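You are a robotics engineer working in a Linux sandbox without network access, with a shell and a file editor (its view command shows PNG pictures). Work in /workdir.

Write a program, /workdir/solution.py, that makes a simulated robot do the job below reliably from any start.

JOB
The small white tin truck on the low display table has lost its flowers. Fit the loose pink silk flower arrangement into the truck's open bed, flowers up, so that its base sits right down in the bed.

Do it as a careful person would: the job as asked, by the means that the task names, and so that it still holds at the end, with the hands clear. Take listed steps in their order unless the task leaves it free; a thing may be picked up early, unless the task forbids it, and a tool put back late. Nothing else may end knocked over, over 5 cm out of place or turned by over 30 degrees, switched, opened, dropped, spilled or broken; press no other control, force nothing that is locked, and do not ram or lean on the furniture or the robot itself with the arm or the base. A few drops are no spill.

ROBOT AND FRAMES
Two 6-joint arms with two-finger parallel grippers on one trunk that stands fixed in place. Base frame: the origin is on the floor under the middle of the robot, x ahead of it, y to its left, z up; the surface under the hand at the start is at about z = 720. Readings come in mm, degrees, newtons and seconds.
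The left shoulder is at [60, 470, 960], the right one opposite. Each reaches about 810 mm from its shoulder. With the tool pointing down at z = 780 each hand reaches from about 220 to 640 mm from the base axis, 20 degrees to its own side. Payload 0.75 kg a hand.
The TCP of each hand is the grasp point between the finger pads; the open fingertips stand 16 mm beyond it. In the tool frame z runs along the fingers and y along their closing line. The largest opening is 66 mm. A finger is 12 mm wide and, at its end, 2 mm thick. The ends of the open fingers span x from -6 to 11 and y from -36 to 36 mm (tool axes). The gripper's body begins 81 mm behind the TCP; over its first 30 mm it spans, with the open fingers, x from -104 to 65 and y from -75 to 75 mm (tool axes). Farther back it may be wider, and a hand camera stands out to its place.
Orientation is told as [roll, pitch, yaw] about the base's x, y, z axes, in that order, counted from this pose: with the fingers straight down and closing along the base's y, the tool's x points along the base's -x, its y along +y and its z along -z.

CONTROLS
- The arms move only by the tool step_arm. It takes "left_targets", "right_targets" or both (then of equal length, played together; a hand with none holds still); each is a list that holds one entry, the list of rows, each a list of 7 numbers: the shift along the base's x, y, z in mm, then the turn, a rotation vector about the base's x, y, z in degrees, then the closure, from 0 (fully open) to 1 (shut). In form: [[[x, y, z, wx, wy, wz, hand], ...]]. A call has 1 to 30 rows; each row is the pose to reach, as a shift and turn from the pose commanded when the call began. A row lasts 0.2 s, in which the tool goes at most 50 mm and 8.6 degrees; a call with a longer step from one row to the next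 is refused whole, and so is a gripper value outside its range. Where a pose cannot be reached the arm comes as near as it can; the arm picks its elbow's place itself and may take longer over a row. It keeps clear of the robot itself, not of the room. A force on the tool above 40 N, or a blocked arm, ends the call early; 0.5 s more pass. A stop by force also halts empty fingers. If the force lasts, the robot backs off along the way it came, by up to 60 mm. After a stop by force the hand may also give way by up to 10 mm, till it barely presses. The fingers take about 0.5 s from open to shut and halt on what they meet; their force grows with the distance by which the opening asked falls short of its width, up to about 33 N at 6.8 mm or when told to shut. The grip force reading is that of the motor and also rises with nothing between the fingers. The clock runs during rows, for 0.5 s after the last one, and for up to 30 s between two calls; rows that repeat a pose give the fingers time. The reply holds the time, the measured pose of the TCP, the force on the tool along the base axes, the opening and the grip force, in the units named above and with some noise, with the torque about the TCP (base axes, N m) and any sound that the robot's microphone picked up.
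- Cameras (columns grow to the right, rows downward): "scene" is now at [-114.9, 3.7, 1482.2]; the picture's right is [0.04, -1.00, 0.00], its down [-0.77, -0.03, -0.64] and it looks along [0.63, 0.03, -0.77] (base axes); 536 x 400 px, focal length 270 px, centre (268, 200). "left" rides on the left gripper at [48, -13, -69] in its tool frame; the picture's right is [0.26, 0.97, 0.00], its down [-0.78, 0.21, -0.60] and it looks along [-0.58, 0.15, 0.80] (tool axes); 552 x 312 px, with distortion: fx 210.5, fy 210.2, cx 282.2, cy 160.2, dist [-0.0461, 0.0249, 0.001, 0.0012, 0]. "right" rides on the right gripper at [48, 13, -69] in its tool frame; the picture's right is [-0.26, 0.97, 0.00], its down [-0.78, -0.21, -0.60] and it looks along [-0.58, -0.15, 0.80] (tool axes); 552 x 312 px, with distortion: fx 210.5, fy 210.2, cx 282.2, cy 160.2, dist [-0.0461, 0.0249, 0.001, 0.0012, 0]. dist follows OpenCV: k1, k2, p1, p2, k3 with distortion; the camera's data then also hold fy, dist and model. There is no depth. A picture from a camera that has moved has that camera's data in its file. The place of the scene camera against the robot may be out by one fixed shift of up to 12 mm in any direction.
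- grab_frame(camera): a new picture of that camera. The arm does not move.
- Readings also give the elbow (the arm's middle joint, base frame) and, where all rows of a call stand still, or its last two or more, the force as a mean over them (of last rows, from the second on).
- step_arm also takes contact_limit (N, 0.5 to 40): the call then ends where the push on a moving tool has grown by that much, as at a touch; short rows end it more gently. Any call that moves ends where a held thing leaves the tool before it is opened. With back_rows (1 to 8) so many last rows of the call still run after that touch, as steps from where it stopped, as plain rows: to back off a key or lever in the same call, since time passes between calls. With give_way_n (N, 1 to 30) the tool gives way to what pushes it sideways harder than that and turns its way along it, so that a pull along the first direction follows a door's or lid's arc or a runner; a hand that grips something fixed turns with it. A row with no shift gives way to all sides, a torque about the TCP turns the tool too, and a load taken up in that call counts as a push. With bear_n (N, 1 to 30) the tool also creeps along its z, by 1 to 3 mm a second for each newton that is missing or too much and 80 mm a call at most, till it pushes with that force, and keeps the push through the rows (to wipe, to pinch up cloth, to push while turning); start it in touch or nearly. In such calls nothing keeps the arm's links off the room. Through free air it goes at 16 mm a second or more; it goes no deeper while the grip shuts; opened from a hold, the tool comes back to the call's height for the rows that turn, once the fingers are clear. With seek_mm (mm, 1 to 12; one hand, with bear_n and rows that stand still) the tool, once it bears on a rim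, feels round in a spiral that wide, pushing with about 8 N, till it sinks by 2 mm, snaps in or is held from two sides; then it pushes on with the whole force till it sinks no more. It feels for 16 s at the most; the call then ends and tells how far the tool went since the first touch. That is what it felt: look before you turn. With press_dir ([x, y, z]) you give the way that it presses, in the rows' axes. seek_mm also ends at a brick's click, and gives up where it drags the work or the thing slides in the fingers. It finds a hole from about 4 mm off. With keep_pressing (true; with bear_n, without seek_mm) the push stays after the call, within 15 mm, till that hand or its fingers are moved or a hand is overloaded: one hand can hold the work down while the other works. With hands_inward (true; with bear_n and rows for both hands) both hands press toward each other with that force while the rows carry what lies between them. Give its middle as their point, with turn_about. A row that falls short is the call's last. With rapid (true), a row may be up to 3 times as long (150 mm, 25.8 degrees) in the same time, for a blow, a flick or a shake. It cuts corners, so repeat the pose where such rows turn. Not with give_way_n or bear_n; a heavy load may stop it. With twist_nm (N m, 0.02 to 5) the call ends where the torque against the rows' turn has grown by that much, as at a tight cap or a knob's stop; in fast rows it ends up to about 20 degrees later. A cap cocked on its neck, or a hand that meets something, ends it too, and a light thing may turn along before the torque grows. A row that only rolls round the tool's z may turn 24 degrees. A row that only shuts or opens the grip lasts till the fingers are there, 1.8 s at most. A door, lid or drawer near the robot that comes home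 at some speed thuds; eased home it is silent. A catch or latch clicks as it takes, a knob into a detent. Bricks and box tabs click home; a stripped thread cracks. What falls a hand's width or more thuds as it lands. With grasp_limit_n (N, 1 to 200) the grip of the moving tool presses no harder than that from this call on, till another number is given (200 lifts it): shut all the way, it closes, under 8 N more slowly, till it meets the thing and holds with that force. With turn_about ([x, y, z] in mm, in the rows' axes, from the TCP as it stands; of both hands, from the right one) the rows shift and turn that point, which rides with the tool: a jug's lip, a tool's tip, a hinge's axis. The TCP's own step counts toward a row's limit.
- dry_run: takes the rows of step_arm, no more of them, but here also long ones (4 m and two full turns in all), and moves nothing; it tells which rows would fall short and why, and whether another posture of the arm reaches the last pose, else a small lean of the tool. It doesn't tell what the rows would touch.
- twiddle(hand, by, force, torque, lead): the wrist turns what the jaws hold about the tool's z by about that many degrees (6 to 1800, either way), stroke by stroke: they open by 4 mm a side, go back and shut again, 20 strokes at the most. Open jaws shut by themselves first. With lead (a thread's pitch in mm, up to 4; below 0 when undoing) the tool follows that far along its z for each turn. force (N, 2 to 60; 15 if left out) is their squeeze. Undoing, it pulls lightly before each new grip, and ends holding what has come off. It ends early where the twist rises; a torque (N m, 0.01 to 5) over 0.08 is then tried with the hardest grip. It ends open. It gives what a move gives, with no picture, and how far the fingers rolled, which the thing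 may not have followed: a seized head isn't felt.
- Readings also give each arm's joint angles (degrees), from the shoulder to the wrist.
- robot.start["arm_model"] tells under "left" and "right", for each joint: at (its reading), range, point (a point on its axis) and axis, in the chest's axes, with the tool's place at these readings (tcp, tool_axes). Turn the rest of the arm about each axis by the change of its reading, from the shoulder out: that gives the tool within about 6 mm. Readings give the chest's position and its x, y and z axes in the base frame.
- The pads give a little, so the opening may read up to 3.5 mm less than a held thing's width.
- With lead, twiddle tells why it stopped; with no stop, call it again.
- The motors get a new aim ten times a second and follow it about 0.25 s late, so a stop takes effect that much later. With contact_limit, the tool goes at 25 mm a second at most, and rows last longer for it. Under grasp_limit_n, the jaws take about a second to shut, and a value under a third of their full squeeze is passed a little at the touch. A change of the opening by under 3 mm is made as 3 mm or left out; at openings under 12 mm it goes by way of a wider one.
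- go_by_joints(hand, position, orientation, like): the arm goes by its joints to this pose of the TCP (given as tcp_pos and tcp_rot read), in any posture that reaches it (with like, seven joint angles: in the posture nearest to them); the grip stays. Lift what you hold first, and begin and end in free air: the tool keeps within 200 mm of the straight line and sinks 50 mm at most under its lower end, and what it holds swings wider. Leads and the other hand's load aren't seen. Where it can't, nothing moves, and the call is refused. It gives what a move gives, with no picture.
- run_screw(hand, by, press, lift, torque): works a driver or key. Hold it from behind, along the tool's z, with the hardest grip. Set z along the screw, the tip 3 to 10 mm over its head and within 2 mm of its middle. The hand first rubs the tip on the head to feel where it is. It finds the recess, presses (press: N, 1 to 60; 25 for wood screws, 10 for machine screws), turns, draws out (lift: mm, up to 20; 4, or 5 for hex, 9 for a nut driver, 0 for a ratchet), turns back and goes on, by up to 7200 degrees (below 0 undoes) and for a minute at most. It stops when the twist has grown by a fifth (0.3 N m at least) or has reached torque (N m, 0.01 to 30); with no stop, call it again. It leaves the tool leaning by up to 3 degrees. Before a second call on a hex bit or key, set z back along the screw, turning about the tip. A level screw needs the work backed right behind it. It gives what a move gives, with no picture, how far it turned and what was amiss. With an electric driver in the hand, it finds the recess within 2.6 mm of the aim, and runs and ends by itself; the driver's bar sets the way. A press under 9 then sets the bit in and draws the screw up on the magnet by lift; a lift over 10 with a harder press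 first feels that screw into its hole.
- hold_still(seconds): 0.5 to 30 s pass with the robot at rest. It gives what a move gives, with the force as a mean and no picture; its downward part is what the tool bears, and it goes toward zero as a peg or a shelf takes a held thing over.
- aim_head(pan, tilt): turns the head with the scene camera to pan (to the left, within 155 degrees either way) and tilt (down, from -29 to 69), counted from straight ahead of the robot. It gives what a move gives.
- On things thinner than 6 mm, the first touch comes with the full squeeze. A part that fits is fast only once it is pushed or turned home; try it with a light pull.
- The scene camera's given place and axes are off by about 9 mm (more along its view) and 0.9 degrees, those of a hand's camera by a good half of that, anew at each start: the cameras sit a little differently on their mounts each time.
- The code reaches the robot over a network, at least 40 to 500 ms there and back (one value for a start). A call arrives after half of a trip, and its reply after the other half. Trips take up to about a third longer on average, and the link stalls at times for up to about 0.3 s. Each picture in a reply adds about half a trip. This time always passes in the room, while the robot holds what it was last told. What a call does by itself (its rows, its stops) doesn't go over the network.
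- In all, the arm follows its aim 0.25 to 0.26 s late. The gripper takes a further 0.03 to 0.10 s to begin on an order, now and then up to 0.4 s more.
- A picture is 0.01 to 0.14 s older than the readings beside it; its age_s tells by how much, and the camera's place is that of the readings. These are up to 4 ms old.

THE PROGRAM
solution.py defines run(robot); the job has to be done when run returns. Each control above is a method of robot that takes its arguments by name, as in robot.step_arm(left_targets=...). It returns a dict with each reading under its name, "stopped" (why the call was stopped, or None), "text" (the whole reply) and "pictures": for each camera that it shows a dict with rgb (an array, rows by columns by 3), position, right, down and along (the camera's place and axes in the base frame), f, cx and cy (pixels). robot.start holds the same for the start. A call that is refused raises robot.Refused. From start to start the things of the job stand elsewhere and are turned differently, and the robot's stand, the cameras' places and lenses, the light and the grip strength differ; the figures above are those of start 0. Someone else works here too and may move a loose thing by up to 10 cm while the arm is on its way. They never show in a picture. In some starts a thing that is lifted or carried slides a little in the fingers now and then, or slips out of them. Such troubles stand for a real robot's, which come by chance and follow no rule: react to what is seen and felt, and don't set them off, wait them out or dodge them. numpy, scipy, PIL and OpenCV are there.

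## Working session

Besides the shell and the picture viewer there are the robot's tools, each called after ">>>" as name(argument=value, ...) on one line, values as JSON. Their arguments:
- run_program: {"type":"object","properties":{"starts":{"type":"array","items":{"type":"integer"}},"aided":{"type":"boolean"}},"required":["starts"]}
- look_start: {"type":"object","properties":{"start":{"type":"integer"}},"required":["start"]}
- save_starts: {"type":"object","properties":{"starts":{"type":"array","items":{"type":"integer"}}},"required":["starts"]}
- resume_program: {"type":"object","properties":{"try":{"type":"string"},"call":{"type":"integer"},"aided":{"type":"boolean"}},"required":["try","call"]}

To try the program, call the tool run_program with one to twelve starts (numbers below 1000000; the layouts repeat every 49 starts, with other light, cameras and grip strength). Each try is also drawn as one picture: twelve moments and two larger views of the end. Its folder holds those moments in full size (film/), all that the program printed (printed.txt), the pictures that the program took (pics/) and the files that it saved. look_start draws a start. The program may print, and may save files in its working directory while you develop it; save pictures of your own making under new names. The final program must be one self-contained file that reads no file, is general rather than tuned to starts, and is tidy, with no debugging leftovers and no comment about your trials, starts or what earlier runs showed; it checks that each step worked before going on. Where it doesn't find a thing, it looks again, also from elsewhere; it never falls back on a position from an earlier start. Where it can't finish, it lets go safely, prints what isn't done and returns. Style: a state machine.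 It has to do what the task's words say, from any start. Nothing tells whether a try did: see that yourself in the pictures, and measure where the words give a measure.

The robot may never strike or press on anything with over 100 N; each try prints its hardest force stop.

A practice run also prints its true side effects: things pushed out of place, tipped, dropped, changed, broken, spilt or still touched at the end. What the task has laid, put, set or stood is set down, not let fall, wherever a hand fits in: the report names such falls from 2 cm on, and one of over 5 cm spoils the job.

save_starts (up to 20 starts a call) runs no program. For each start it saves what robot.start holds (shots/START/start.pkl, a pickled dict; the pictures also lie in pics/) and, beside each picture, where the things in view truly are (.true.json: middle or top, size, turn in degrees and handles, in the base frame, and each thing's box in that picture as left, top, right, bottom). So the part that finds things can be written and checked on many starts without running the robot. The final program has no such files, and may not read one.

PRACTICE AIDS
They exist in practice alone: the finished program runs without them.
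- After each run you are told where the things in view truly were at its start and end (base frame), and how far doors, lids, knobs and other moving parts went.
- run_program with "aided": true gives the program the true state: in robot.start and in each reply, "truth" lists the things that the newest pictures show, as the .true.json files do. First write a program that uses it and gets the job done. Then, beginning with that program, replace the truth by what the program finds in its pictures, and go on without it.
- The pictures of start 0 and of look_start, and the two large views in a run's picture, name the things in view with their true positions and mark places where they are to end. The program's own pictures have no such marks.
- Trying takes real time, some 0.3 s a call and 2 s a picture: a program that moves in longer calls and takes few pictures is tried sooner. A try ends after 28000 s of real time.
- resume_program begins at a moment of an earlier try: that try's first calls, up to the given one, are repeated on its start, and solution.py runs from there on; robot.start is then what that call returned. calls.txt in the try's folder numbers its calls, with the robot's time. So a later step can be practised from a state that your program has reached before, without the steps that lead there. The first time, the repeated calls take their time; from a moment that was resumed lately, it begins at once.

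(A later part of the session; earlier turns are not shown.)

```bash
cd /workdir; ls; ls dev; wc -l solution.py dev/*.py; cat dev/job.py
```

```text
dev
pics
runs
shots
solution.py
start0
tab.py
arm0.py
arms.py
ba.pkl
ba.py
ba3.pkl
ba3.py
ba_obj.pkl
base.py
block.py
block_old.py
box.pkl
boxfit.py
build.sh
cloud.pkl
common.py
crop.py
depth.pkl
dots.pkl
dots.py
dots2.npy
dots2.py
e1.py
e10.py
e11.py
e12.py
e13.py
e14.py
e15.py
e16.py
e17.py
e18.py
e19.py
e2.py
e20.py
e3.py
e4.py
e5.py
e6.py
e7.py
e8.py
e9.py
edge.py
edge_old.py
fing.py
flow.py
fuse.py
gan.py
geom.py
job.py
job_044.py
job_060.py
job_old.py
kin.py
lib.py
match.pkl
mock.py
mock_stubs.py
mont.py
mvs.py
plan.py
plan_060.py
plan_old.py
plot.py
reach.py
scan.pkl
scan.py
sfm.py
soft.pkl
soft_small.pkl
spy.py
summ.py
tF.pkl
tP.pkl
tail.sh
tcal.py
tcal2.py
tcover.py
tcover2.py
tenter.py
tfall.py
tfall2.py
tfall3.py
tfall4.py
tfall5.py
tforce.py
tipres.pkl
tips.pkl
tips.py
tips2.py
tland0.py
tland1.py
tland2.py
tlead.py
tload.py
tmv.py
tmv2.py
tobs.py
toff.py
tov.py
tplan.py
tplat.py
tpoor.py
tpress.py
tr.sh
trel.py
tright.py
trim.py
truck.py
truck_old.py
tsearch.py
tsoft.py
tsoft2.py
tsoft3.py
tstage.py
tstat.py
ttau.py
twedge.py
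v2
views.py
x.py
x_topple.py
  1419 solution.py
    58 dev/arm0.py
   170 dev/arms.py
    72 dev/ba.py
    82 dev/ba3.py
    39 dev/base.py
    71 dev/block.py
    77 dev/block_old.py
    52 dev/boxfit.py
    12 dev/common.py
     8 dev/crop.py
    49 dev/dots.py
    56 dev/dots2.py
    20 dev/e1.py
    20 dev/e10.py
    21 dev/e11.py
    12 dev/e12.py
    39 dev/e13.py
    11 dev/e14.py
     8 dev/e15.py
    22 dev/e16.py
    26 dev/e17.py
    22 dev/e18.py
    25 dev/e19.py
    24 dev/e2.py
    29 dev/e20.py
    26 dev/e3.py
    23 dev/e4.py
    36 dev/e5.py
    30 dev/e6.py
    18 dev/e7.py
    27 dev/e8.py
    16 dev/e9.py
    99 dev/edge.py
    91 dev/edge_old.py
    41 dev/fing.py
   122 dev/flow.py
    30 dev/fuse.py
    13 dev/gan.py
   157 dev/geom.py
   500 dev/job.py
   450 dev/job_044.py
   488 dev/job_060.py
   312 dev/job_old.py
    19 dev/kin.py
    33 dev/lib.py
    67 dev/mock.py
     7 dev/mock_stubs.py
    16 dev/mont.py
    33 dev/mvs.py
   176 dev/plan.py
   175 dev/plan_060.py
   154 dev/plan_old.py
     8 dev/plot.py
    35 dev/reach.py
    23 dev/scan.py
    52 dev/sfm.py
   106 dev/spy.py
    16 dev/summ.py
    44 dev/tcal.py
    34 dev/tcal2.py
    20 dev/tcover.py
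    13 dev/tcover2.py
    20 dev/tenter.py
    13 dev/tfall.py
    18 dev/tfall2.py
     7 dev/tfall3.py
    11 dev/tfall4.py
    18 dev/tfall5.py
    11 dev/tforce.py
    27 dev/tips.py
    52 dev/tips2.py
    19 dev/tland0.py
    44 dev/tland1.py
    29 dev/tland2.py
    22 dev/tlead.py
    22 dev/tload.py
    10 dev/tmv.py
    23 dev/tmv2.py
    24 dev/tobs.py
    28 dev/toff.py
    14 dev/tov.py
    12 dev/tplan.py
    17 dev/tplat.py
    22 dev/tpoor.py
     9 dev/tpress.py
    20 dev/trel.py
    13 dev/tright.py
    20 dev/trim.py
    83 dev/truck.py
    88 dev/truck_old.py
    24 dev/tsearch.py
    18 dev/tsoft.py
    21 dev/tsoft2.py
    31 dev/tsoft3.py
    14 dev/tstage.py
     9 dev/tstat.py
    34 dev/ttau.py
    12 dev/twedge.py
    11 dev/views.py
     8 dev/x.py
    28 dev/x_topple.py
  6860 total


# ---------------------------------------------------------------- the job

BLOCK_CORNERS = np.array([(x, y, 0) for x in (-0.5, 0.5) for y in (-0.5, 0.5)]) * BLOCK
# Scores from which a fit is believed.
PLAIN_TRUCK, GOOD_TRUCK, GOOD_BLOSSOMS, GOOD_OUTLINE = 48, 28, 6.6, 25
FERN_THICKNESS = 7.7, 9.5           # the gap between fingers that have the fern by its thickest part
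WEAK_HOLD = 7.3                     # under this gap the fern is on its way out of the fingers
LEAST_HOLD = 4.0                    # the fingers stay at least this far apart while they hold the fern
PATIENCE = 14                       # how often a state may be entered


class Stuck(Exception):
    """The job can't go on."""


class Lost(Exception):
    """The arrangement has left the fingers, or the watcher's sight."""


class Caught(Exception):
    """The block is caught on the bed's rim, where a push would tip the truck."""


def side_heights(seen):
    """How high the block's right and left bottom edges are at the wheel arches."""
    return carry(seen, [[REAR_AXLE, side * BLOCK[1] / 2, 0] for side in (-1, 1)])[:, 2]


def in_bed(seen):
    return size(seen[:2, 3]) < 22 and seen[2, 3] < BED_RIM - 4


def on_rim(seen):
    return carry(seen, BLOCK_CORNERS)[:, 2].max() > BED_RIM - 1.5


def roll_of(seen):
    return np.degrees(np.arcsin(seen[2, 1]))


def wedged(seen):
    """Whether the block has gone down between the wheel arches."""
    return in_bed(seen) and abs(roll_of(seen)) < 4 and side_heights(seen).max() < ARCH_TOP - 4


def seated(seen):
    return in_bed(seen) and carry(seen, BLOCK_CORNERS)[:, 2].max() < BED_FLOOR + 4.5


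class Job:
    """A state machine: each state is a method that returns the next one."""

    def __init__(self, robot):
        self.body = Body(robot)
        self.visits = Counter()
        self.truck = None           # the truck's pose as the scene camera has it
        self.truck_for = {}         # the same as each arm's own readings have it
        self.spot = None            # roughly where the flowers were last seen
        self.hand = None            # the hand that is at work
        self.flowers = None         # the arrangement's pose as that hand last saw it
        self.plan = None            # the move that is yet to be made with the arrangement
        self.grip = None            # the tool's pose in the frame of the arrangement that it holds
        self.poor_grasps = 0
        self.grip_offset = 0        # how far along the fern the next grasp is moved after a poor one
        self.watches = []           # poses from which the watcher looks at the bed; the first is in use
        self.watched = None         # the truck's pose as the watcher last saw it from there
        self.drift = np.eye(4)      # how far the work in the bed has moved the truck
        self.seen = None            # the arrangement's pose in the truck's frame as the watcher last saw it

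    def run(self):
        state = self.survey
        while state:
            self.visits[state.__name__] += 1
            if self.visits[state.__name__] > PATIENCE:
                raise Stuck(f"the step '{state.__name__}' keeps failing")
            try:
                state = state()
            except Caught:
                state = self.align
            except Lost:
                state = self.recover

    def give_up(self):
        """Set down what is held and take the hands away."""
        if self.plan and self.body.closure[self.hand] != OPEN:
            self.set_down()
        self.withdraw(*HANDS)

    # ------------------------------------------------------------ helpers

    def withdraw(self, *hands):
        """Take these hands out of the way; False if they are stopped every time, as friction may do now and then."""
        for hand in hands:
            self.body.closure[hand] = OPEN
        if WATCHER in hands:
            self.watched = None
        paths = {hand: [parking(hand)] for hand in hands}
        return any(self.body.move(paths, speed=speed) for speed in (200, 150, 100, 60, 40))

    def park(self, *hands):
        if not self.withdraw(*hands):
            raise Stuck("an arm is blocked")

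    def go_and_look(self, hand, tool):
        self.body.closure[hand] = OPEN
        self.body.move({hand: [tool]}, speed=200)
        return self.body.look(hand)

    def overviews(self):
        """Pictures of the table, from ever more places."""
        yield self.body.look("scene")
        for pan in (0, 30, -30):
            self.body.robot.aim_head(pan=pan, tilt=50)
            yield self.body.look("scene")
        for hand in HANDS:
            yield self.go_and_look(hand, parking(hand) @ pose(turn=(0, -15, 0)))

    def close_views(self, hand, target, leans, distances):
        """Pictures of the target by that hand's camera, from up to three sides."""
        for swing in (0, 30, -30):
            heading = bearing(hand, target) + swing
            for tool in itertools.islice(vantages(self.body, hand, target, [heading], leans, distances), 1):
                yield self.go_and_look(hand, tool)

    def see_flowers(self, view, expected=None):
        """Take the standing arrangement's pose from this picture; False if it isn't found."""
        frame, score = (None, 0) if expected is None else locate_hanging(view, expected, np.inf)
        if score < GOOD_BLOSSOMS + 3:
            frame, score = best([(frame, score), locate_flowers(view, self.spot, 120)])
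        if score < GOOD_BLOSSOMS:
            return False
        on_table = clearances(frame, self.truck_for[self.hand])[0] > -15 and tilt_of(frame) < 9
        self.flowers = self.body.learn_bias(self.hand, frame) if on_table else frame
        self.spot = carry(self.flowers, FLOWER_MIDDLE)
        return True

    def holding(self):
        return self.body.closure[self.hand] == SHUT and self.body.gap(self.hand) >= LEAST_HOLD

    def held(self):
        """The pose of the arrangement that the hand holds."""
        return self.body.tool(self.hand) @ inverse(self.grip)

    def take_through(self, stops, **options):
        """Take the held arrangement through these poses; False if something stopped the arm."""
        tools = [stop @ self.grip for stop in stops]
        if not self.body.reaches(self.hand, *tools, spare=-4):
            raise Lost
        arrived = self.body.move({self.hand: tools}, **options)
        if not self.holding():
            raise Lost
        return arrived

    def pull_back(self):
        """How far to aim along the bed so as to undo the way that the truck has rolled."""
        return -np.clip(self.drift[0, 3], -8, 8)

    def nudge(self, *stops):
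        """Ease the block through these places in the bed (y, z, roll), and watch where it gets to."""
        x = HOVER[0, 3] + 0.5 if self.seen[2, 3] > BED_RIM - 3 else self.pull_back()
        stops = [self.truck_for[PLACER] @ pose([x, y, z], (roll, 0, 0.3 + 0.1 * abs(y))) for y, z, roll in stops]
        self.take_through(stops, speed=10, turn_rate=6, touching=True)
        self.watch_held()
        if on_rim(self.seen):
            raise Caught

    def sunk_to(self, height):
        """That height for the block, or one just under its present one if that is lower."""
        return min(height, self.seen[2, 3] - 0.3)

    def let_go(self):
        """Ease off any push, so that the hand doesn't lurch; then free the fern and rise straight off it."""
        self.spot = carry(self.held(), FLOWER_MIDDLE)
        self.body.move({self.hand: [self.body.tool(self.hand)]})
        self.body.set_fingers(self.hand, AJAR)
        self.body.move({self.hand: [raised(self.body.tool(self.hand), 55)]}, speed=80)
        self.body.set_fingers(self.hand, OPEN)

    def put_back(self):
        """Take the arrangement from the bed back to where it was picked up."""
        self.withdraw(WATCHER)
        truck = self.truck_for[PLACER]
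        here = inverse(truck) @ self.held()
        way_back = way_to_bed(self.flowers, truck)[::-1]
        stops = [raised(self.held(), max(ARRIVAL[2, 3] - here[2, 3], 0)), *way_back, raised(self.flowers, 30)]
        self.body.move({PLACER: [stop @ self.grip for stop in stops]}, speed=100)
        self.body.move({PLACER: [raised(self.flowers, 4) @ self.grip]}, speed=30)

    def last_seen_in_bed(self):
        return self.seen is not None and in_bed(self.seen)

    def set_down(self):
        """Let go of the arrangement; if it hangs free, put it back first."""
        if self.holding() and self.plan.into_bed and not self.last_seen_in_bed():
            self.put_back()
        self.let_go()

    def bed_views(self):
        """The watcher's pictures of the bed: from where it is, then from its other places."""
        for _ in self.watches:
            if self.watched is None:
                self.body.move({WATCHER: self.watches[:1]}, speed=200)
            yield self.body.look(WATCHER)
            self.watches, self.watched = self.watches[1:] + self.watches[:1], None

    def watch_bed(self, *expected):
        """Let the watcher see the arrangement, which is near one of these poses in the truck's frame."""
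        for view in self.bed_views():
            truck, score = track_truck(view, self.truck_for[WATCHER])
            if score < GOOD_TRUCK:
                continue
            if self.watched is not None:
                moved = inverse(self.watched) @ truck
                moved = upright(moved[:3, 3] * [1, 1, 0], yaw_of(moved))
                self.drift, self.truck_for[PLACER] = self.drift @ moved, self.truck_for[PLACER] @ moved
            self.watched = self.truck_for[WATCHER] = truck
            rim = carry(truck, [0, 0, BED_RIM])[2]
            flowers, score = best(locate_hanging(view, truck @ guess, rim) for guess in expected)
            if score >= GOOD_BLOSSOMS:
                self.seen = inverse(truck) @ flowers
                return
        raise Lost

    def watch_held(self):
        """Watch the held arrangement, and take up how it sits in the fingers and where the truck stands."""
        self.watch_bed(inverse(self.truck_for[PLACER]) @ self.held())
        tool = self.body.tool(PLACER)
        held = pose(tool[:3, 3], (self.truck_for[PLACER] @ self.seen)[:3, :3]) @ pose(-self.grip[:3, 3])
        self.grip, self.truck_for[PLACER] = inverse(held) @ tool, held @ inverse(self.seen)

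    # ------------------------------------------------------------ states

    def survey(self):
        """With the hands out of the way, find the truck and the flowers."""
        self.park(*HANDS)
        self.spot = self.plan = self.seen = None
        candidates = []
        for view in self.overviews():
            if self.truck is None:
                candidates.append(search_truck(view, TABLE))
                truck, score = best(candidates)
                if score >= (PLAIN_TRUCK if len(candidates) < 3 else GOOD_TRUCK):
                    self.truck = truck
            if self.spot is None:
                self.spot = search_flowers(view, TABLE)
            if self.truck is not None and self.spot is not None:
                self.hand = max(HANDS, key=lambda hand: -size(self.spot - carry(MIRROR[hand], SHOULDER)))
                return self.sight_truck
        raise Stuck("the truck wasn't found" if self.truck is None else "the flowers weren't found")

    def sight_truck(self):
        """Let each hand see where the truck stands by its own readings; later on, flowers may hide it from one."""
        sighted = False
        for hand in (OTHER[self.hand], self.hand):
            for view in self.close_views(hand, carry(self.truck, BED_MIDDLE), (25, 35, 45), (320, 380, 440)):
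                truck, score = locate_truck(view, self.truck)
                if score >= GOOD_TRUCK:
                    yaw = None if hand in self.truck_for else yaw_of(self.truck)
                    self.truck_for[hand], sighted = self.body.learn_bias(hand, truck, yaw), True
                    break
            if hand != self.hand:
                self.park(hand)
        if sighted and len(self.truck_for) == len(HANDS):
            return self.look
        self.truck = None
        return self.survey

    def look(self):
        """Find the arrangement's pose from above; if no picture shows it standing, see whether it has fallen over."""
        views = []
        for view in self.close_views(self.hand, self.spot, (0, 12, 24, 36), (200, 240)):
            if self.see_flowers(view):
                return self.choose
            views.append(view)
        fallen, score = best(locate_fallen(view, self.spot, self.truck_for[self.hand][2, 3]) for view in views)
        if score < GOOD_OUTLINE:
            return self.survey
        self.flowers, self.plan = fallen, None
        return self.stand_up

    def stand_up(self):
        """Roll the fallen arrangement back onto its foot, with whichever hand can."""
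        fallen = inverse(self.truck_for[self.hand]) @ self.flowers
        for lean, hand in itertools.product((30, 23, 16), (self.hand, OTHER[self.hand])):
            truck = self.truck_for[hand]
            tools = righting_way(self.body, hand, truck @ fallen, truck, lean)
            if tools:
                self.park(OTHER[hand])
                self.body.closure[hand] = SHUT
                self.body.move({hand: tools[:2]})
                self.body.move({hand: tools[2:]}, speed=35, touching=True)
                self.park(hand)
                return self.survey
        raise Stuck("the arrangement has fallen over where no hand can stand it up")

    def choose(self):
        """Plan to take the arrangement into the bed, or else to a spot from where that can be done."""
        body, hand, other = self.body, self.hand, OTHER[self.hand]
        truck = self.truck_for[hand]
        bound_to_stage = hand != PLACER and self.plan is not None
        self.plan = (not bound_to_stage and plan_placing(body, self.flowers, truck)
                     or plan_staging(body, self.flowers, truck, (hand, other))
                     or plan_placing(body, self.flowers, truck, [*PLACING_GRIPS, FAR_GRIP], farthest=330))
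        if self.plan is None:
            raise Stuck("no hand can reach the arrangement's fern")
        if self.plan.hand != hand:
            self.spot = carry(self.truck_for[other] @ inverse(truck), self.spot)
            self.park(hand)
            self.hand = other
            return self.look
        if self.plan.into_bed:
            at_bed = [truck @ stop @ self.plan.grip for stop in (ARRIVAL, SEATED)]
            self.watches, self.watched = list(watch_places(body, self.truck_for[WATCHER], at_bed)), None
            if not self.watches:
                raise Stuck("the other hand finds no place to watch the bed from")
            if in_bed(inverse(truck) @ self.flowers):
                body.move({PLACER: [raised(at_bed[0], 20)]})
                return self.inspect
            on_way = [stop @ self.plan.grip for stop in (self.flowers, *self.plan.path)]
            body.move({WATCHER: [standby(self.watches[0], on_way)]}, speed=200)
        return self.approach

    def approach(self):
        """Look again from close by, with the hand already turned for the grasp, or else leaning less."""
        planned = self.flowers
        for turn, distance in ((0, 175), (20, 195)):
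            tool = facing(self.body, self.hand, planned @ self.plan.grip @ pose(turn=(0, turn, 0)), self.spot, distance)
            if self.see_flowers(self.go_and_look(self.hand, tool), planned):
                moved = step_between(planned, self.flowers)
                return self.choose if size(moved[:3]) > 30 or abs(moved[5]) > 12 else self.grasp
        return self.look

    def grasp(self):
        """Put the fingers down on both sides of the fern and shut them; the gap tells how well they have it."""
        body, hand = self.body, self.hand
        self.grip = shifted(self.plan.grip, self.grip_offset * FERN_FORWARD)
        goal = self.flowers @ self.grip
        body.closure[hand] = AJAR
        body.move({hand: [raised(goal, 38)]})
        if body.settle(hand, goal):
            body.set_fingers(hand, SHUT)
            self.grip = inverse(self.flowers) @ body.tool(hand)
            gap, (thin, thick) = body.gap(hand), FERN_THICKNESS
            if thin - 0.6 * self.poor_grasps <= gap <= thick + 2 * self.poor_grasps and self.holding():
                self.poor_grasps = self.grip_offset = 0
                return self.lift if self.plan.into_bed else self.stage
            self.poor_grasps += 1
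            self.grip_offset = np.clip(self.grip_offset + (3 if gap < thin else -4), -6, 6) if gap > 6.2 else 0
        self.let_go()
        return self.approach

    def stage(self):
        """Move the arrangement just over the table to the planned spot and set it down."""
        height = self.flowers[2, 3] - self.plan.path[0][2, 3]
        stops = [self.flowers] + [raised(stop, height) for stop in self.plan.path[1:]]
        self.take_through([raised(stop, SKIM) for stop in stops])
        resting = self.held()
        self.take_through([raised(resting, self.flowers[2, 3] + 5 - resting[2, 3])], speed=40)
        self.let_go()
        self.plan = None
        return self.look

    def lift(self):
        """Lift the arrangement a little, to see that the hold is good."""
        if self.watched is not None:
            self.watch_held()
            return self.enter
        self.seen = None
        self.take_through([raised(self.flowers, 25)], speed=80)
        if self.body.gap(PLACER) > WEAK_HOLD or self.visits["lift"] > 4:
            return self.carry_over
        self.take_through([raised(self.flowers, 4)], speed=40)
        self.let_go()
        return self.approach

    def carry_over(self):
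        """Carry the arrangement over the bed."""
        arrived = self.take_through(way_to_bed(self.held(), self.truck_for[PLACER]), speed=130)
        return self.align if arrived else self.carry_over

    def align(self):
        """Bring the block level and square just over the bed's opening."""
        for _ in range(10):
            self.watch_held()
            corners = carry(self.seen, BLOCK_CORNERS)
            if (np.abs(corners - carry(HOVER, BLOCK_CORNERS)).max(0) < [3.5, 2.6, 7.0]).all():
                return self.descend if self.seen[2, 3] > BRINK[2, 3] + 1 else self.enter
            lack = HOVER[2, 3] - 4 - corners[:, 2].min()
            stops = [raised(self.seen, lack), HOVER] if lack > 0 else [HOVER]
            self.take_through([self.truck_for[PLACER] @ stop for stop in stops], speed=25, turn_rate=12)
        return self.recover

    def descend(self):
        """Come down to the rim and look again, since the hand strays sideways when its joints turn round."""
        self.take_through([self.truck_for[PLACER] @ BRINK], speed=10, turn_rate=6)
        self.watch_held()
        return self.enter

    def enter(self):
        """Bring the block down through the bed's opening, or up from a failed try, to just over the wheel arches."""
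        height = self.seen[2, 3]
        over_opening = [(-1, height - 1, 0), (-1, BED_RIM - 2, -0.5)] if height > BED_RIM else []
        self.nudge(*over_opening, (-2, ARCH_TOP + 6.5, -1.5))
        if height < ARCH_TOP and self.seen[2, 3] < ARCH_TOP - 1 and abs(roll_of(self.seen)) < 4:
            return self.lower                       # the truck came up with the block, so it is between the arches
        return self.tip_in

    def tip_in(self):
        """Slide the block down the right wall till it rests on that arch, with its left side dipping past the other."""
        if self.body.gap(PLACER) < WEAK_HOLD - 1:
            return self.recover
        right = -6.5 - np.clip(self.drift[1, 3] - 4, 0, 8)
        self.nudge((right, self.sunk_to(ARCH_TOP + 4.5), -3), (right, self.sunk_to(ARCH_TOP - 1.5), -4.3))
        if side_heights(self.seen)[1] > ARCH_TOP - 1 and self.seen[1, 3] < -1.5:
            self.nudge((-6, ARCH_TOP - 3, -4.3))
        return self.lean if side_heights(self.seen)[1] < ARCH_TOP - 1 else self.enter

    def lean(self):
        """With its right edge just clear, push the block against the left arch till the truck yields."""
        start = self.drift[1, 3]
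        for depth in (2.2, 2.7, 3.2):
            self.nudge((4, ARCH_TOP - depth, -4.5))
            left = side_heights(self.seen)[1]
            if left > ARCH_TOP + 0.5:
                return self.enter
            if self.drift[1, 3] > start + 1.5 and left < ARCH_TOP - 3.5:
                break
        return self.wedge

    def wedge(self):
        """Keep the block leaning on the left arch and level it, so that its right side goes down past the other."""
        for roll in (0.3, 0.8):
            self.nudge((6, self.sunk_to(ARCH_TOP - 5), roll))
            if wedged(self.seen) or roll_of(self.seen) > -1:
                break
        if not wedged(self.seen) and side_heights(self.seen)[1] < ARCH_TOP:
            self.nudge((3.5, ARCH_TOP - 9.5, 0.3))
        return self.lower if wedged(self.seen) else self.enter

    def lower(self):
        """Push the block down between the arches for as long as the fern bears it."""
        while not seated(self.seen) and tilt_of(self.seen) < 3.5:
            height = self.seen[2, 3]
            self.nudge((0, max(height - 11, BED_FLOOR - 2), 0))
            if self.seen[2, 3] > height - 4:
                break
        self.let_go()
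        return self.inspect

    def inspect(self):
        """With the hand off it, see how the arrangement sits in the bed; only the arches keep it from tipping."""
        self.watch_bed(*RESTING)
        if seated(self.seen):
            return self.finish
        if in_bed(self.seen) and not on_rim(self.seen) and abs(roll_of(self.seen)) < 5:
            return self.press
        self.flowers = self.truck_for[PLACER] @ self.seen
        self.spot = carry(self.flowers, FLOWER_MIDDLE)
        self.plan = plan_placing(self.body, self.flowers, self.truck_for[PLACER]) or self.plan
        return self.approach

    def press(self):
        """Press the arrangement home with the shut fingers on its pumpkin."""
        body = self.body
        body.closure[PLACER] = SHUT
        truck, start = self.truck_for[PLACER], self.seen[2, 3]
        top = pressing_pose(body, truck @ self.seen)
        body.move({PLACER: [raised(top, 40)]}, speed=80)
        body.move({PLACER: [raised(top, 12)]}, speed=40)
        top = shifted(top, 0.5 * self.pull_back() * truck[:3, 0])
        for _ in range(5):
            height = self.seen[2, 3]
            body.move({PLACER: [raised(top, max(height - 16, BED_FLOOR - 7) - start)]}, speed=15, touching=True)
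            self.watch_bed(raised(self.seen, -min(10, height - BED_FLOOR)), SEATED)
            if seated(self.seen) or self.seen[2, 3] > height - 2:
                break
        body.move({PLACER: [raised(body.tool(PLACER), 60)]}, speed=60)
        return self.inspect

    def recover(self):
        """Get the hand off the arrangement and look for it anew."""
        if self.body.closure[self.hand] == OPEN:
            return self.survey
        self.set_down()
        return self.inspect if self.watched is not None or self.last_seen_in_bed() else self.survey

    def finish(self):
        """Take the hands clear."""
        self.park(*HANDS)


def run(robot):
    job = Job(robot)
    try:
        job.run()
    except (Stuck, robot.Refused) as reason:
        print("Not done: fitting the flowers into the truck's bed, because", reason)
        job.give_up()
```

```bash
cd /workdir; cat dev/build.sh; sed -n 1,470p solution.py
```

```text
cd /workdir/dev; cat geom.py flow.py edge.py block.py truck.py fing.py arms.py plan.py job.py $1 > ../solution.py; python3 -c "import runpy;runpy.run_path('../solution.py')"
"""Fit the silk flower arrangement into the tin truck's bed.

The hand cameras locate the truck by its edges and the arrangement by the dark centres of its blossoms. The
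arrangement is held by its upright fern. If the left hand can't take it into the bed from where it stands, it is
first moved along the table. Its block is a press fit between the wheel arches: guided by the right hand's camera,
the left hand tips it in between them, levels and lowers it, and then presses it home.
"""
import itertools
from collections import Counter, namedtuple

import cv2
import numpy as np
from numpy.lib.stride_tricks import sliding_window_view
from scipy.interpolate import interp1d
from scipy.ndimage import gaussian_filter1d, map_coordinates
from scipy.spatial.transform import Rotation


# ---------------------------------------------------------------- poses (4 x 4, mm, degrees)

inverse = np.linalg.inv
size = np.linalg.norm


def pose(position=(0, 0, 0), turn=(0, 0, 0)):
    """A pose from a position and a rotation vector or matrix."""
    out = np.eye(4)
    out[:3, :3] = turn if np.ndim(turn) == 2 else Rotation.from_rotvec(turn, degrees=True).as_matrix()
    out[:3, 3] = position
    return out


def upright(position, yaw):
    return pose(position, (0, 0, yaw))


def carry(frame, points):
    """Points given in this frame, as the frame's parent has them."""
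    return np.asarray(points, float) @ frame[:3, :3].T + frame[:3, 3]


def shifted(frame, shift):
    return pose(shift) @ frame


def raised(frame, height):
    return shifted(frame, [0, 0, height])


def turned(frame, turn):
    """The pose turned about its own origin by a rotation matrix in the base's axes."""
    return pose(frame[:3, 3], turn @ frame[:3, :3])


def step_between(start, goal):
    """The shift and the rotation vector from one pose to another, as six numbers."""
    turn = Rotation.from_matrix(goal[:3, :3] @ start[:3, :3].T)
    return np.r_[goal[:3, 3] - start[:3, 3], turn.as_rotvec(degrees=True)]


def wrapped(angle):
    return (angle + 180) % 360 - 180


def yaw_of(frame):
    return np.degrees(np.arctan2(frame[1, 0] - frame[0, 1], frame[0, 0] + frame[1, 1]))


def tilt_of(frame):
    return np.degrees(np.arccos(np.clip(frame[2, 2], -1, 1)))


def unit(vectors):
    return vectors / np.maximum(np.linalg.norm(vectors, axis=-1, keepdims=True), 1e-9)


# ---------------------------------------------------------------- pictures

class View:
    """A picture with its lens and the pose of its camera."""

    def __init__(self, picture, frame=None):
        self.rgb = np.asarray(picture["rgb"], np.float32)
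        self.grey = self.rgb.mean(2)
        self.log_grey = np.log(self.grey + 20)
        self.focal = picture["f"]
        self.lens = np.array([[self.focal, 0, picture["cx"]],
                              [0, picture.get("fy", self.focal), picture["cy"]], [0, 0, 1]])
        self.dist = np.array(picture.get("dist", np.zeros(5)), float)
        if frame is None:
            axes = np.array([picture["right"], picture["down"], picture["along"]]).T
            frame = pose(picture["position"], Rotation.from_matrix(axes).as_matrix())
        self.frame = frame
        self.eye = frame[:3, 3]

    def depth(self, points):
        return (points - self.eye) @ self.frame[:3, 2]

    def project(self, points):
        local = (points - self.eye) @ self.frame[:3, :3]
        x, y = np.moveaxis(np.clip(local[..., :2] / np.maximum(local[..., 2:], 1), -2, 2), -1, 0)
        k1, k2, p1, p2, k3 = self.dist
        r2 = x * x + y * y
        gain = 1 + r2 * (k1 + r2 * (k2 + r2 * k3))
        flat = np.stack([x * gain + 2 * p1 * x * y + p2 * (r2 + 2 * x * x),
                         y * gain + 2 * p2 * x * y + p1 * (r2 + 2 * y * y)], -1)
        return flat * self.lens.diagonal()[:2] + self.lens[:2, 2]

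    def rays(self, pixels):
        flat = cv2.undistortPoints(np.reshape(pixels, (-1, 1, 2)).astype(float), self.lens, self.dist)[:, 0]
        return np.c_[flat, np.ones(len(flat))] @ self.frame[:3, :3].T

    def at_height(self, pixels, height):
        """Where the rays through these pixels come down to that height."""
        rays = self.rays(pixels)
        return self.eye + rays * ((height - self.eye[2]) / np.minimum(rays[:, 2:], -1e-3))

    def slid(self, frame, point, pixel, shift):
        """The pose moved across the picture by that many pixels, at the depth of this point of it."""
        before, after = self.rays([pixel, pixel + shift])
        return shifted(frame, (after - before) * self.depth(carry(frame, point)))

    def shows(self, pixels, margin=2):
        limit = np.array(self.rgb.shape[1::-1]) - 1 - margin
        return ((pixels >= margin) & (pixels <= limit)).all(-1)


def sample(image, pixels):
    return map_coordinates(image, np.moveaxis(pixels[..., ::-1], -1, 0), order=1, mode="nearest")


def blur(image, sigma):
    return cv2.GaussianBlur(image, (0, 0), sigma)


def slopes(image, sigma):
    return [cv2.Sobel(blur(image, sigma), cv2.CV_32F, *way) / 8 for way in ((1, 0), (0, 1))]


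def adjust(frame, pivot, misfit, spread, scale):
    """Robustly move a pose so that misfit(pose), in pixels, gets small; spread is how far it may be off."""
    about = frame @ pose(pivot)
    moved = lambda step: about @ pose(step[:3], step[3:]) @ pose(-pivot)
    step = np.zeros(6)
    for _ in range(4):
        error = misfit(moved(step))
        slope = np.array([misfit(moved(step + 0.01 * way)) - error for way in np.eye(6)]).T / 0.01
        weight = 1 / (scale ** 2 + error ** 2)
        stiffness = 1 / np.square(spread)
        step = step - np.linalg.solve(slope.T * weight @ slope + np.diag(stiffness),
                                      slope.T * weight @ error + stiffness * step)
    return moved(step)


def best(fits):
    """The (pose, score) pair with the highest score."""
    return max(fits, key=lambda fit: fit[1], default=(None, 0.0))


# ---------------------------------------------------------------- the flower arrangement
# Its frame: origin under the middle of the block, x along the block toward the end that has no flowers.

BLOCK = np.array([107.0, 72.0, 59.0])
FLOWER_MIDDLE = np.array([-12.0, 0.0, 99.0])
# Dark dots on the blossoms (their centres, and gaps between petals): the place of each, and the way it faces.
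BLOSSOMS = np.array([
    [-79.7, -0.5, 93.4, -0.8, -0.2, 0.6], [-73.2, 0.5, 115.9, -0.1, 0.8, -0.6],
    [-73.1, -11.0, 105.8, -0.7, -0.1, 0.7], [-71.9, -22.5, 104.8, -0.5, -0.8, 0.4],
    [-71.5, -30.4, 86.9, -0.5, -0.8, 0.4], [-71.2, -44.6, 78.7, -0.7, -0.2, 0.7],
    [-70.1, -17.3, 111.3, -0.3, 0.4, 0.9], [-70.0, 39.8, 82.8, -0.8, 0.3, 0.5],
    [-69.2, -23.0, 94.7, -0.5, -0.7, 0.5], [-68.0, 13.8, 93.6, -0.2, 0.8, 0.5],
    [-67.9, -50.5, 81.2, -0.5, -0.7, 0.5], [-66.2, 3.6, 108.8, -0.1, 0.5, 0.8],
    [-61.2, -27.1, 105.0, 0.2, -0.8, 0.5], [-60.2, -44.9, 59.2, -0.5, -0.7, 0.5],
    [-59.6, -54.0, 80.5, -0.5, -0.7, 0.6], [-59.1, 37.8, 90.3, 0.2, 0.7, 0.7],
    [-57.1, -43.1, 88.2, -0.5, -0.2, 0.9], [-55.4, -19.0, 105.9, -0.1, -0.2, 1.0],
    [-53.6, 49.7, 84.7, -0.1, 0.8, 0.6], [-50.6, -36.7, 90.7, -0.2, -0.3, 0.9],
    [-50.0, -1.2, 109.0, 0.1, -0.2, 1.0], [-47.9, -11.4, 109.4, -0.2, 0.1, 1.0],
    [-47.3, -25.1, 103.5, 0.1, -0.5, 0.8], [-45.0, -50.5, 72.6, 0.6, -0.8, 0.1],
    [-39.2, 42.3, 89.0, -0.4, 0.0, 0.9], [-33.1, 28.7, 104.6, -0.2, -0.1, 1.0],
    [-20.5, 28.1, 109.5, -0.4, 0.0, 0.9], [-20.3, -46.5, 85.5, -0.5, -0.8, 0.3],
    [-19.9, 69.2, 87.0, 0.0, 0.9, 0.4], [-18.1, 41.0, 104.3, -0.1, 0.3, 1.0],
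    [-13.0, -42.8, 96.6, -0.2, -0.2, 0.9], [-4.8, -56.2, 83.3, 0.3, -0.9, 0.4],
    [0.1, -49.5, 93.9, 0.6, -0.6, 0.6], [2.2, -37.4, 95.6, 0.2, -0.7, 0.7],
    [3.7, 45.3, 103.4, 0.9, 0.2, 0.2], [12.0, -46.3, 94.5, 0.1, -0.6, 0.8],
    [12.3, -63.0, 74.3, -0.7, -0.6, 0.5], [13.8, -53.1, 88.3, 0.1, -0.5, 0.9],
    [20.6, -64.6, 84.6, 0.6, -0.8, 0.3], [21.5, 42.7, 95.4, 0.0, 0.5, 0.9],
    [22.7, -49.7, 98.8, -0.7, -0.4, 0.5], [23.6, -60.6, 65.9, -0.5, -0.9, -0.2],
    [29.4, 30.3, 102.5, 0.3, 0.3, 0.9], [29.9, -59.3, 81.9, 0.2, -0.8, 0.5],
    [33.4, -45.3, 90.2, 0.4, 0.1, 0.9], [34.5, -68.5, 63.5, -0.7, -0.5, 0.5],
    [39.1, -50.7, 67.5, 0.9, -0.3, 0.3], [39.5, 38.9, 102.4, 0.2, 0.0, 1.0],
    [43.5, 48.7, 93.2, 0.4, 0.7, 0.6], [43.5, 23.1, 96.7, 0.8, -0.3, 0.5],
    [50.7, 34.8, 94.5, 0.5, -0.1, 0.9], [51.3, 37.7, 78.5, 0.9, -0.1, 0.3],
])


def find_dots(view, near):
    """Pixels of small dark red spots with lighter petals all round, as large as they would be near that place."""
    depth = max(view.depth(near), 1)
    radius = np.clip(2.6 * view.focal / depth, 2.4, 7)
    green = blur(view.rgb[..., 1], max(0.5, 0.22 * radius))
    if depth > 250:                 # from afar the lens smears them out
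        green += 1.6 * (green - blur(green, 1.2))
    dip = blur(green, 0.5 * radius) - green
    tint = blur(view.rgb, 0.3 * radius)
    peaks = (dip == cv2.dilate(dip, np.ones((3, 3)))) & (dip > 0.015 * green) & (tint[..., 0] > 1.15 * tint[..., 1])
    rows, cols = np.nonzero(peaks[1:-1, 1:-1])
    pixels = np.c_[cols, rows] + 1.0
    for axis, step in enumerate(np.eye(2)):
        before, here, after = (sample(dip, pixels.round() + k * step) for k in (-1, 0, 1))
        pixels[:, axis] += np.clip(0.5 * (before - after) / (before - 2 * here + after - 1e-6), -0.49, 0.49)
    angles = np.arange(16) * np.pi / 8
    ring = sample(green, pixels[:, None] + radius * np.c_[np.cos(angles), np.sin(angles)])
    centre = sample(green, pixels)
    rise = ring.min(1) - centre
    return pixels[(rise > 0.03 * (centre + 15)) & (rise > 0.25 * (np.median(ring, 1) - centre))]


def facing_blossoms(view, frame):
    places = carry(frame, BLOSSOMS[:, :3])
    facing = (unit(view.eye - places) * unit(BLOSSOMS[:, 3:] @ frame[:3, :3].T)).sum(1) > 0.35
    return BLOSSOMS[facing & view.shows(view.project(places), 4) & (view.depth(places) > 30), :3]


def match_blossoms(view, dots, frame, gate):
    places = facing_blossoms(view, frame)
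    if not len(places) or not len(dots):
        return places[:0], dots[:0]
    gaps = size(view.project(carry(frame, places))[:, None] - dots, axis=2)
    near = gaps.min(1) < gate
    return places[near], dots[gaps.argmin(1)[near]]


def blossom_score(view, dots, frame):
    """How well the blossoms agree with the dots: about 1 for each."""
    places, pixels = match_blossoms(view, dots, frame, 1.2)
    return np.exp(-(size(view.project(carry(frame, places)) - pixels, axis=1) / 0.9) ** 2).sum()


def fit_blossoms(view, dots, frame):
    """Refine the arrangement's pose; also gives its score."""
    for gate in (4, 3, 2, 1.5, 1.2):
        places, pixels = match_blossoms(view, dots, frame, gate)
        if len(places) < 4:
            return frame, 0.0
        frame = adjust(frame, FLOWER_MIDDLE, lambda f: (view.project(carry(f, places)) - pixels).ravel(),
                       [12, 12, 12, 4, 4, 4], 0.3 * gate)
    return frame, blossom_score(view, dots, frame)


def locate_flowers(view, near, reach):
    """The pose of the upright arrangement whose flowers lie within reach of that place, and its score."""
    dots = find_dots(view, near)
    dots = dots[size(view.at_height(dots, near[2]) - near, axis=1) < reach + 90] if len(dots) else dots
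    if len(dots) < 6:
        return None, 0.0
    rays, bins, guesses = view.rays(dots), np.arange(-reach, reach + 1, 1.5), []
    for yaw, rise in itertools.product(range(0, 360, 4), (-14, 0, 14)):
        frame = upright(near + [0, 0, rise], yaw) @ pose(-FLOWER_MIDDLE)
        places = carry(frame, BLOSSOMS[:, :3])
        places = places[(unit(view.eye - places) * (BLOSSOMS[:, 3:] @ frame[:3, :3].T)).sum(1) > 0.5]
        hits = view.eye + rays * ((places[:, None, 2:] - view.eye[2]) / np.minimum(rays[:, 2:], -1e-3))
        shifts = (hits - places[:, None])[..., :2].reshape(-1, 2)
        votes = blur(np.histogram2d(*shifts.T, bins=(bins, bins))[0], 1.2)
        peak = np.unravel_index(votes.argmax(), votes.shape)
        guesses.append((votes.max(), shifted(frame, [*(bins[list(peak)] + 0.75), 0])))
    guesses.sort(key=lambda guess: -guess[0])
    return best(fit_blossoms(view, dots, frame) for _, frame in guesses[:12])


def search_flowers(view, table):
    """The place within the arms' reach where the picture is most densely pink, if there is one."""
    white = np.median(view.rgb[view.grey >= np.percentile(view.grey, 85)], axis=0)
    red, green, blue = np.moveaxis(np.log(blur(view.rgb, 0.8) / white + 0.05), -1, 0)
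    pink = (red - green > 0.13) & (red - green < 0.55) & (green - blue < 0.7 * (red - green)) & (red > -1.6)
    places = np.moveaxis(np.mgrid[150:750:6, -750:750:6, :1], 0, -1)[:, :, 0] + [0, 0, table + 90]
    pixels = view.project(places)
    density = blur(sample(pink.astype(np.float32), pixels) * view.shows(pixels) * (view.depth(places) > 30), 6)
    density[size(places[..., :2], axis=2) > 750] = 0
    return places.reshape(-1, 3)[density.argmax()] if density.max() > 0.38 else None


# ---------------------------------------------------------------- edge models

# Kinds of edge: lighter on the left of the way it runs; a thin dark line; any change.
STEP, SEAM, CORNER = range(3)


class Edges:
    """Points on a thing's edges. One shows if its face looks at the camera and the face behind it doesn't."""

    def __init__(self, chains, spacing):
        rows = []
        for kind, face, behind, corners in chains:
            corners = np.array(corners, float)
            for a, b in zip(corners[:-1], corners[1:]):
                count = max(1, round(size(b - a) / spacing))
                shares = (np.arange(count) + 0.5) / count
                rows += [[kind, *(a + share * (b - a)), *unit(b - a), *face, *behind] for share in shares]
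        rows = np.array(rows)
        self.kinds = rows[:, 0].astype(int)
        self.points, self.tangents, self.faces, self.behind = np.split(rows[:, 1:], 4, axis=1)

    def seen(self, view, frame):
        """The indices of the points that show, their pixels, and the step to the left of each edge."""
        sight = unit(carry(inverse(frame), view.eye) - self.points)
        points = carry(frame, self.points)
        pixels, normals = across(view, points, self.tangents @ frame[:3, :3].T)
        shown = (((sight * self.faces).sum(1) > 0.25) & ((sight * self.behind).sum(1) <= 0)
                 & (np.abs((sight * self.tangents).sum(1)) < 0.95) & (view.depth(points) > 30) & view.shows(pixels, 4))
        return np.flatnonzero(shown), pixels[shown], normals[shown]


def across(view, points, tangents):
    """The pixels of points on lines, and the unit step to the left of each line in the picture."""
    pixels = view.project(points)
    way = unit(view.project(points + tangents) - pixels)
    return pixels, np.stack([way[..., 1], -way[..., 0]], -1)


def snap(view, kinds, pixels, normals, reach):
    """The pixel near each of these where the picture has that kind of edge, and whether it is distinct."""
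    steps = np.arange(-reach - 3, reach + 3.01, 0.5)
    line = pixels[:, None] + steps[:, None] * normals[:, None]
    along = normals[:, None, ::-1] * [1, -1]
    profile = sum(sample(view.grey, line + k * along) for k in (-1.2, 0, 1.2)) / 3
    rise = gaussian_filter1d(profile, 1.2, order=1) * 6
    dip = gaussian_filter1d(profile - profile.mean(1, keepdims=True), 1.8, order=2) * 16
    response = np.choose(kinds[:, None], [rise, dip, np.abs(rise)])[:, 5:-5]
    steps = steps[5:-5]
    before, here, after = response[:, :-2], response[:, 1:-1], response[:, 2:]
    peaks = np.where((here >= before) & (here > after), here, 0)
    top = np.arange(len(pixels)), (peaks * np.exp(-0.5 * (steps[1:-1] / reach) ** 2)).argmax(1)
    between = 0.25 * (before - after)[top] / np.minimum((before - 2 * here + after)[top], -1e-6)
    offset = steps[1:-1][top[1]] + np.clip(between, -0.25, 0.25)
    return pixels + normals * offset[:, None], peaks[top] > 4


def match_edges(view, edges, frame, reach, lowest=0):
    """A function that gives a pose's misfit to the edges found near this pose, and how many should show."""
    index, pixels, normals = edges.seen(view, frame)
    found, distinct = snap(view, edges.kinds[index], pixels, normals, reach)
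    distinct &= carry(frame, edges.points[index])[:, 2] > lowest
    points, found, normals = edges.points[index[distinct]], found[distinct], normals[distinct]
    return lambda f: ((view.project(carry(f, points)) - found) * normals).sum(1), len(index)


def agreement(error):
    return np.exp(-(error / 0.7) ** 2).sum()


def fit_edges(view, edges, frame, reaches):
    """Refine a thing's pose; also gives how many more of its edge points agree than would by chance."""
    for reach in reaches:
        misfit, count = match_edges(view, edges, frame, reach)
        frame = adjust(frame, edges.points.mean(0), misfit, [10, 10, 10, 3, 3, 3], 0.3 * reach)
    return frame, agreement(misfit(frame)) - 0.35 * count


def slide_edges(view, edges, guesses, reach):
    """Slide each guessed pose over the picture to where its edges run the picture's way; best first."""
    stride, spread = 2, 1.6
    gx, gy = slopes(view.grey, 0.7)
    strength = blur(gx * gx + gy * gy, spread) + 2
    field = blur(np.dstack([gx * gx - gy * gy, 2 * gx * gy]), spread) / strength[..., None]
    field = np.pad(field, ((reach, reach), (reach, reach), (0, 0))).astype(np.float32)
    windows = sliding_window_view(field, (2 * reach + 1, 2 * reach + 1), (0, 1))[..., ::stride, ::stride]
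    ranked = []
    for frame in guesses:
        index, pixels, normals = edges.seen(view, frame)
        if len(index) < 20:
            continue
        ways = np.c_[normals[:, 0] ** 2 - normals[:, 1] ** 2, 2 * normals.prod(1)]
        cols, rows = pixels.round().astype(int).T
        votes = np.tensordot(ways.astype(np.float32), windows[rows, cols], 2) / np.sqrt(len(index))
        shift = np.array(np.unravel_index(votes.argmax(), votes.shape))[::-1] * stride - reach
        ranked.append((votes.max(), frame, pixels.mean(0), shift))
    ranked.sort(key=lambda entry: -entry[0])
    return (view.slid(frame, edges.points.mean(0), pixel, shift) for _, frame, pixel, shift in ranked)


# ---------------------------------------------------------------- the arrangement, seen from the side

def block_outline(half_length, half_width):
    """Each side's bottom edge and upright edges, where just one of the two faces that meet there shows."""
    chains = []
    for quarter in range(4):
        side = upright(np.zeros(3), 90 * quarter)
        out, half = (half_width, half_length) if quarter % 2 else (half_length, half_width)
        face, left, under = side[:3, 0], side[:3, 1], -side[:3, 2]
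        bottom = carry(side, [(out, half - 5, 0), (out, 5 - half, 0)])
        chains += [(STEP, face, under, bottom), (STEP, under, face, bottom[::-1]),
                   (STEP, face, -left, carry(side, [(out, -half, 4), (out, -half, 40)])),
                   (STEP, face, left, carry(side, [(out, half, 40), (out, half, 4)]))]
    return Edges(chains, 3)


BLOCK_OUTLINE = block_outline(53.4, 35.6)
FALLEN_TILT = 73.0                  # how far over it is when it lies on its side
OUTLINE_WEIGHT = 0.3                # what an edge point counts for beside a blossom


def fit_block(view, dots, frame, rim):
    """Refine the arrangement's pose by its blossoms and by its block's outline above the rim's height."""
    for reach in (2.5, 2, 1.5, 1.2):
        outline_misfit, _ = match_edges(view, BLOCK_OUTLINE, frame, reach, lowest=rim + 4)
        places, pixels = match_blossoms(view, dots, frame, reach)
        misfit = lambda f: np.r_[(view.project(carry(f, places)) - pixels).ravel(), OUTLINE_WEIGHT * outline_misfit(f)]
        frame = adjust(frame, FLOWER_MIDDLE, misfit, [10, 10, 10, 4, 4, 4], 0.25 * reach)
    return frame, blossom_score(view, dots, frame) + 0.03 * agreement(outline_misfit(frame))


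def slide_blossoms(view, dots, guesses, reach):
    """Slide each guessed pose over the picture to where most blossoms fall on dots; best first."""
    ranked = []
    for frame in guesses:
        pixels = view.project(carry(frame, facing_blossoms(view, frame)))
        shifts = (dots - pixels[:, None]).reshape(-1, 2)
        shifts = shifts[size(shifts, axis=1) < reach]
        if len(shifts):
            kinship = np.exp(-(size(shifts - shifts[:, None], axis=2) / 1.6) ** 2)
            votes = kinship.sum(1)
            ranked.append((votes.max(), frame, pixels.mean(0), kinship[votes.argmax()] @ shifts / votes.max()))
    ranked.sort(key=lambda entry: -entry[0])
    return (view.slid(frame, FLOWER_MIDDLE, pixel, shift) for _, frame, pixel, shift in ranked)


def locate_hanging(view, frame, rim):
    """Look for the arrangement near this pose; it may have swung about its fern."""
    dots = find_dots(view, carry(frame, FLOWER_MIDDLE))
    sight = carry(frame, FLOWER_MIDDLE) - view.eye
    turns = itertools.product((-3, 0, 3), (-3, 0, 3, 6, 9, 12), (-6, -3, 0, 3, 6))
    guesses = (shifted(frame @ pose(FERN, turn) @ pose(-FERN), farther * sight)
               for turn in turns for farther in (-0.03, 0, 0.03))
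    slid = itertools.islice(slide_blossoms(view, dots, guesses, 25), 12)
    return best(fit_block(view, dots, guess, rim) for guess in slid)


def tipped(angle):
    """The block's pose over the middle of its long bottom edge, tipped by that angle toward x."""
    return pose(turn=(0, angle, 0)) @ upright([-BLOCK[1] / 2, 0, 0], 90)


def locate_fallen(view, near, table):
    """The block's pose if it lies on its side with the flowers near that place, and its score."""
    guesses = (upright([*near[:2], table], yaw) @ pose([-80, 0, rise]) @ tipped(FALLEN_TILT)
               for yaw in range(0, 360, 6) for rise in (0, 10, 20, 30))
    slid = itertools.islice(slide_edges(view, BLOCK_OUTLINE, guesses, 60), 20)
    fits = (fit_edges(view, BLOCK_OUTLINE, frame, (5, 4, 3, 2, 1.5)) for frame in slid)
    return best((frame, score) for frame, score in fits if -8 < carry(frame, [0, -BLOCK[1] / 2, 0])[2] - table < 22)


# ---------------------------------------------------------------- the truck
# Its frame: origin on the table under the middle of the bed, x toward the cab.

BED_FLOOR, ARCH_TOP, BED_RIM, CAB_TOP = 31.0, 74.5, 87.0, 143.0
REAR_AXLE = -8.7
TRUCK_MIDDLE = np.array([50.0, 0.0, 70.0])
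UP, RIGHT, REAR, NONE = (0, 0, 1), (0, -1, 0), (-1, 0, 0), (0, 0, 0)


def wheel(x):
    angles = np.radians(np.arange(60, -241, -25))
    return np.c_[x + 18 * np.cos(angles), np.full(len(angles), -60), 27 + 18 * np.sin(angles)]


def with_left_side(chains):
    mirror = np.array([1, -1, 1])
    return [(kind, face * side, NONE, (corners * side)[::side[1]])
            for kind, face, corners in chains for side in (np.abs(mirror), mirror)]
```

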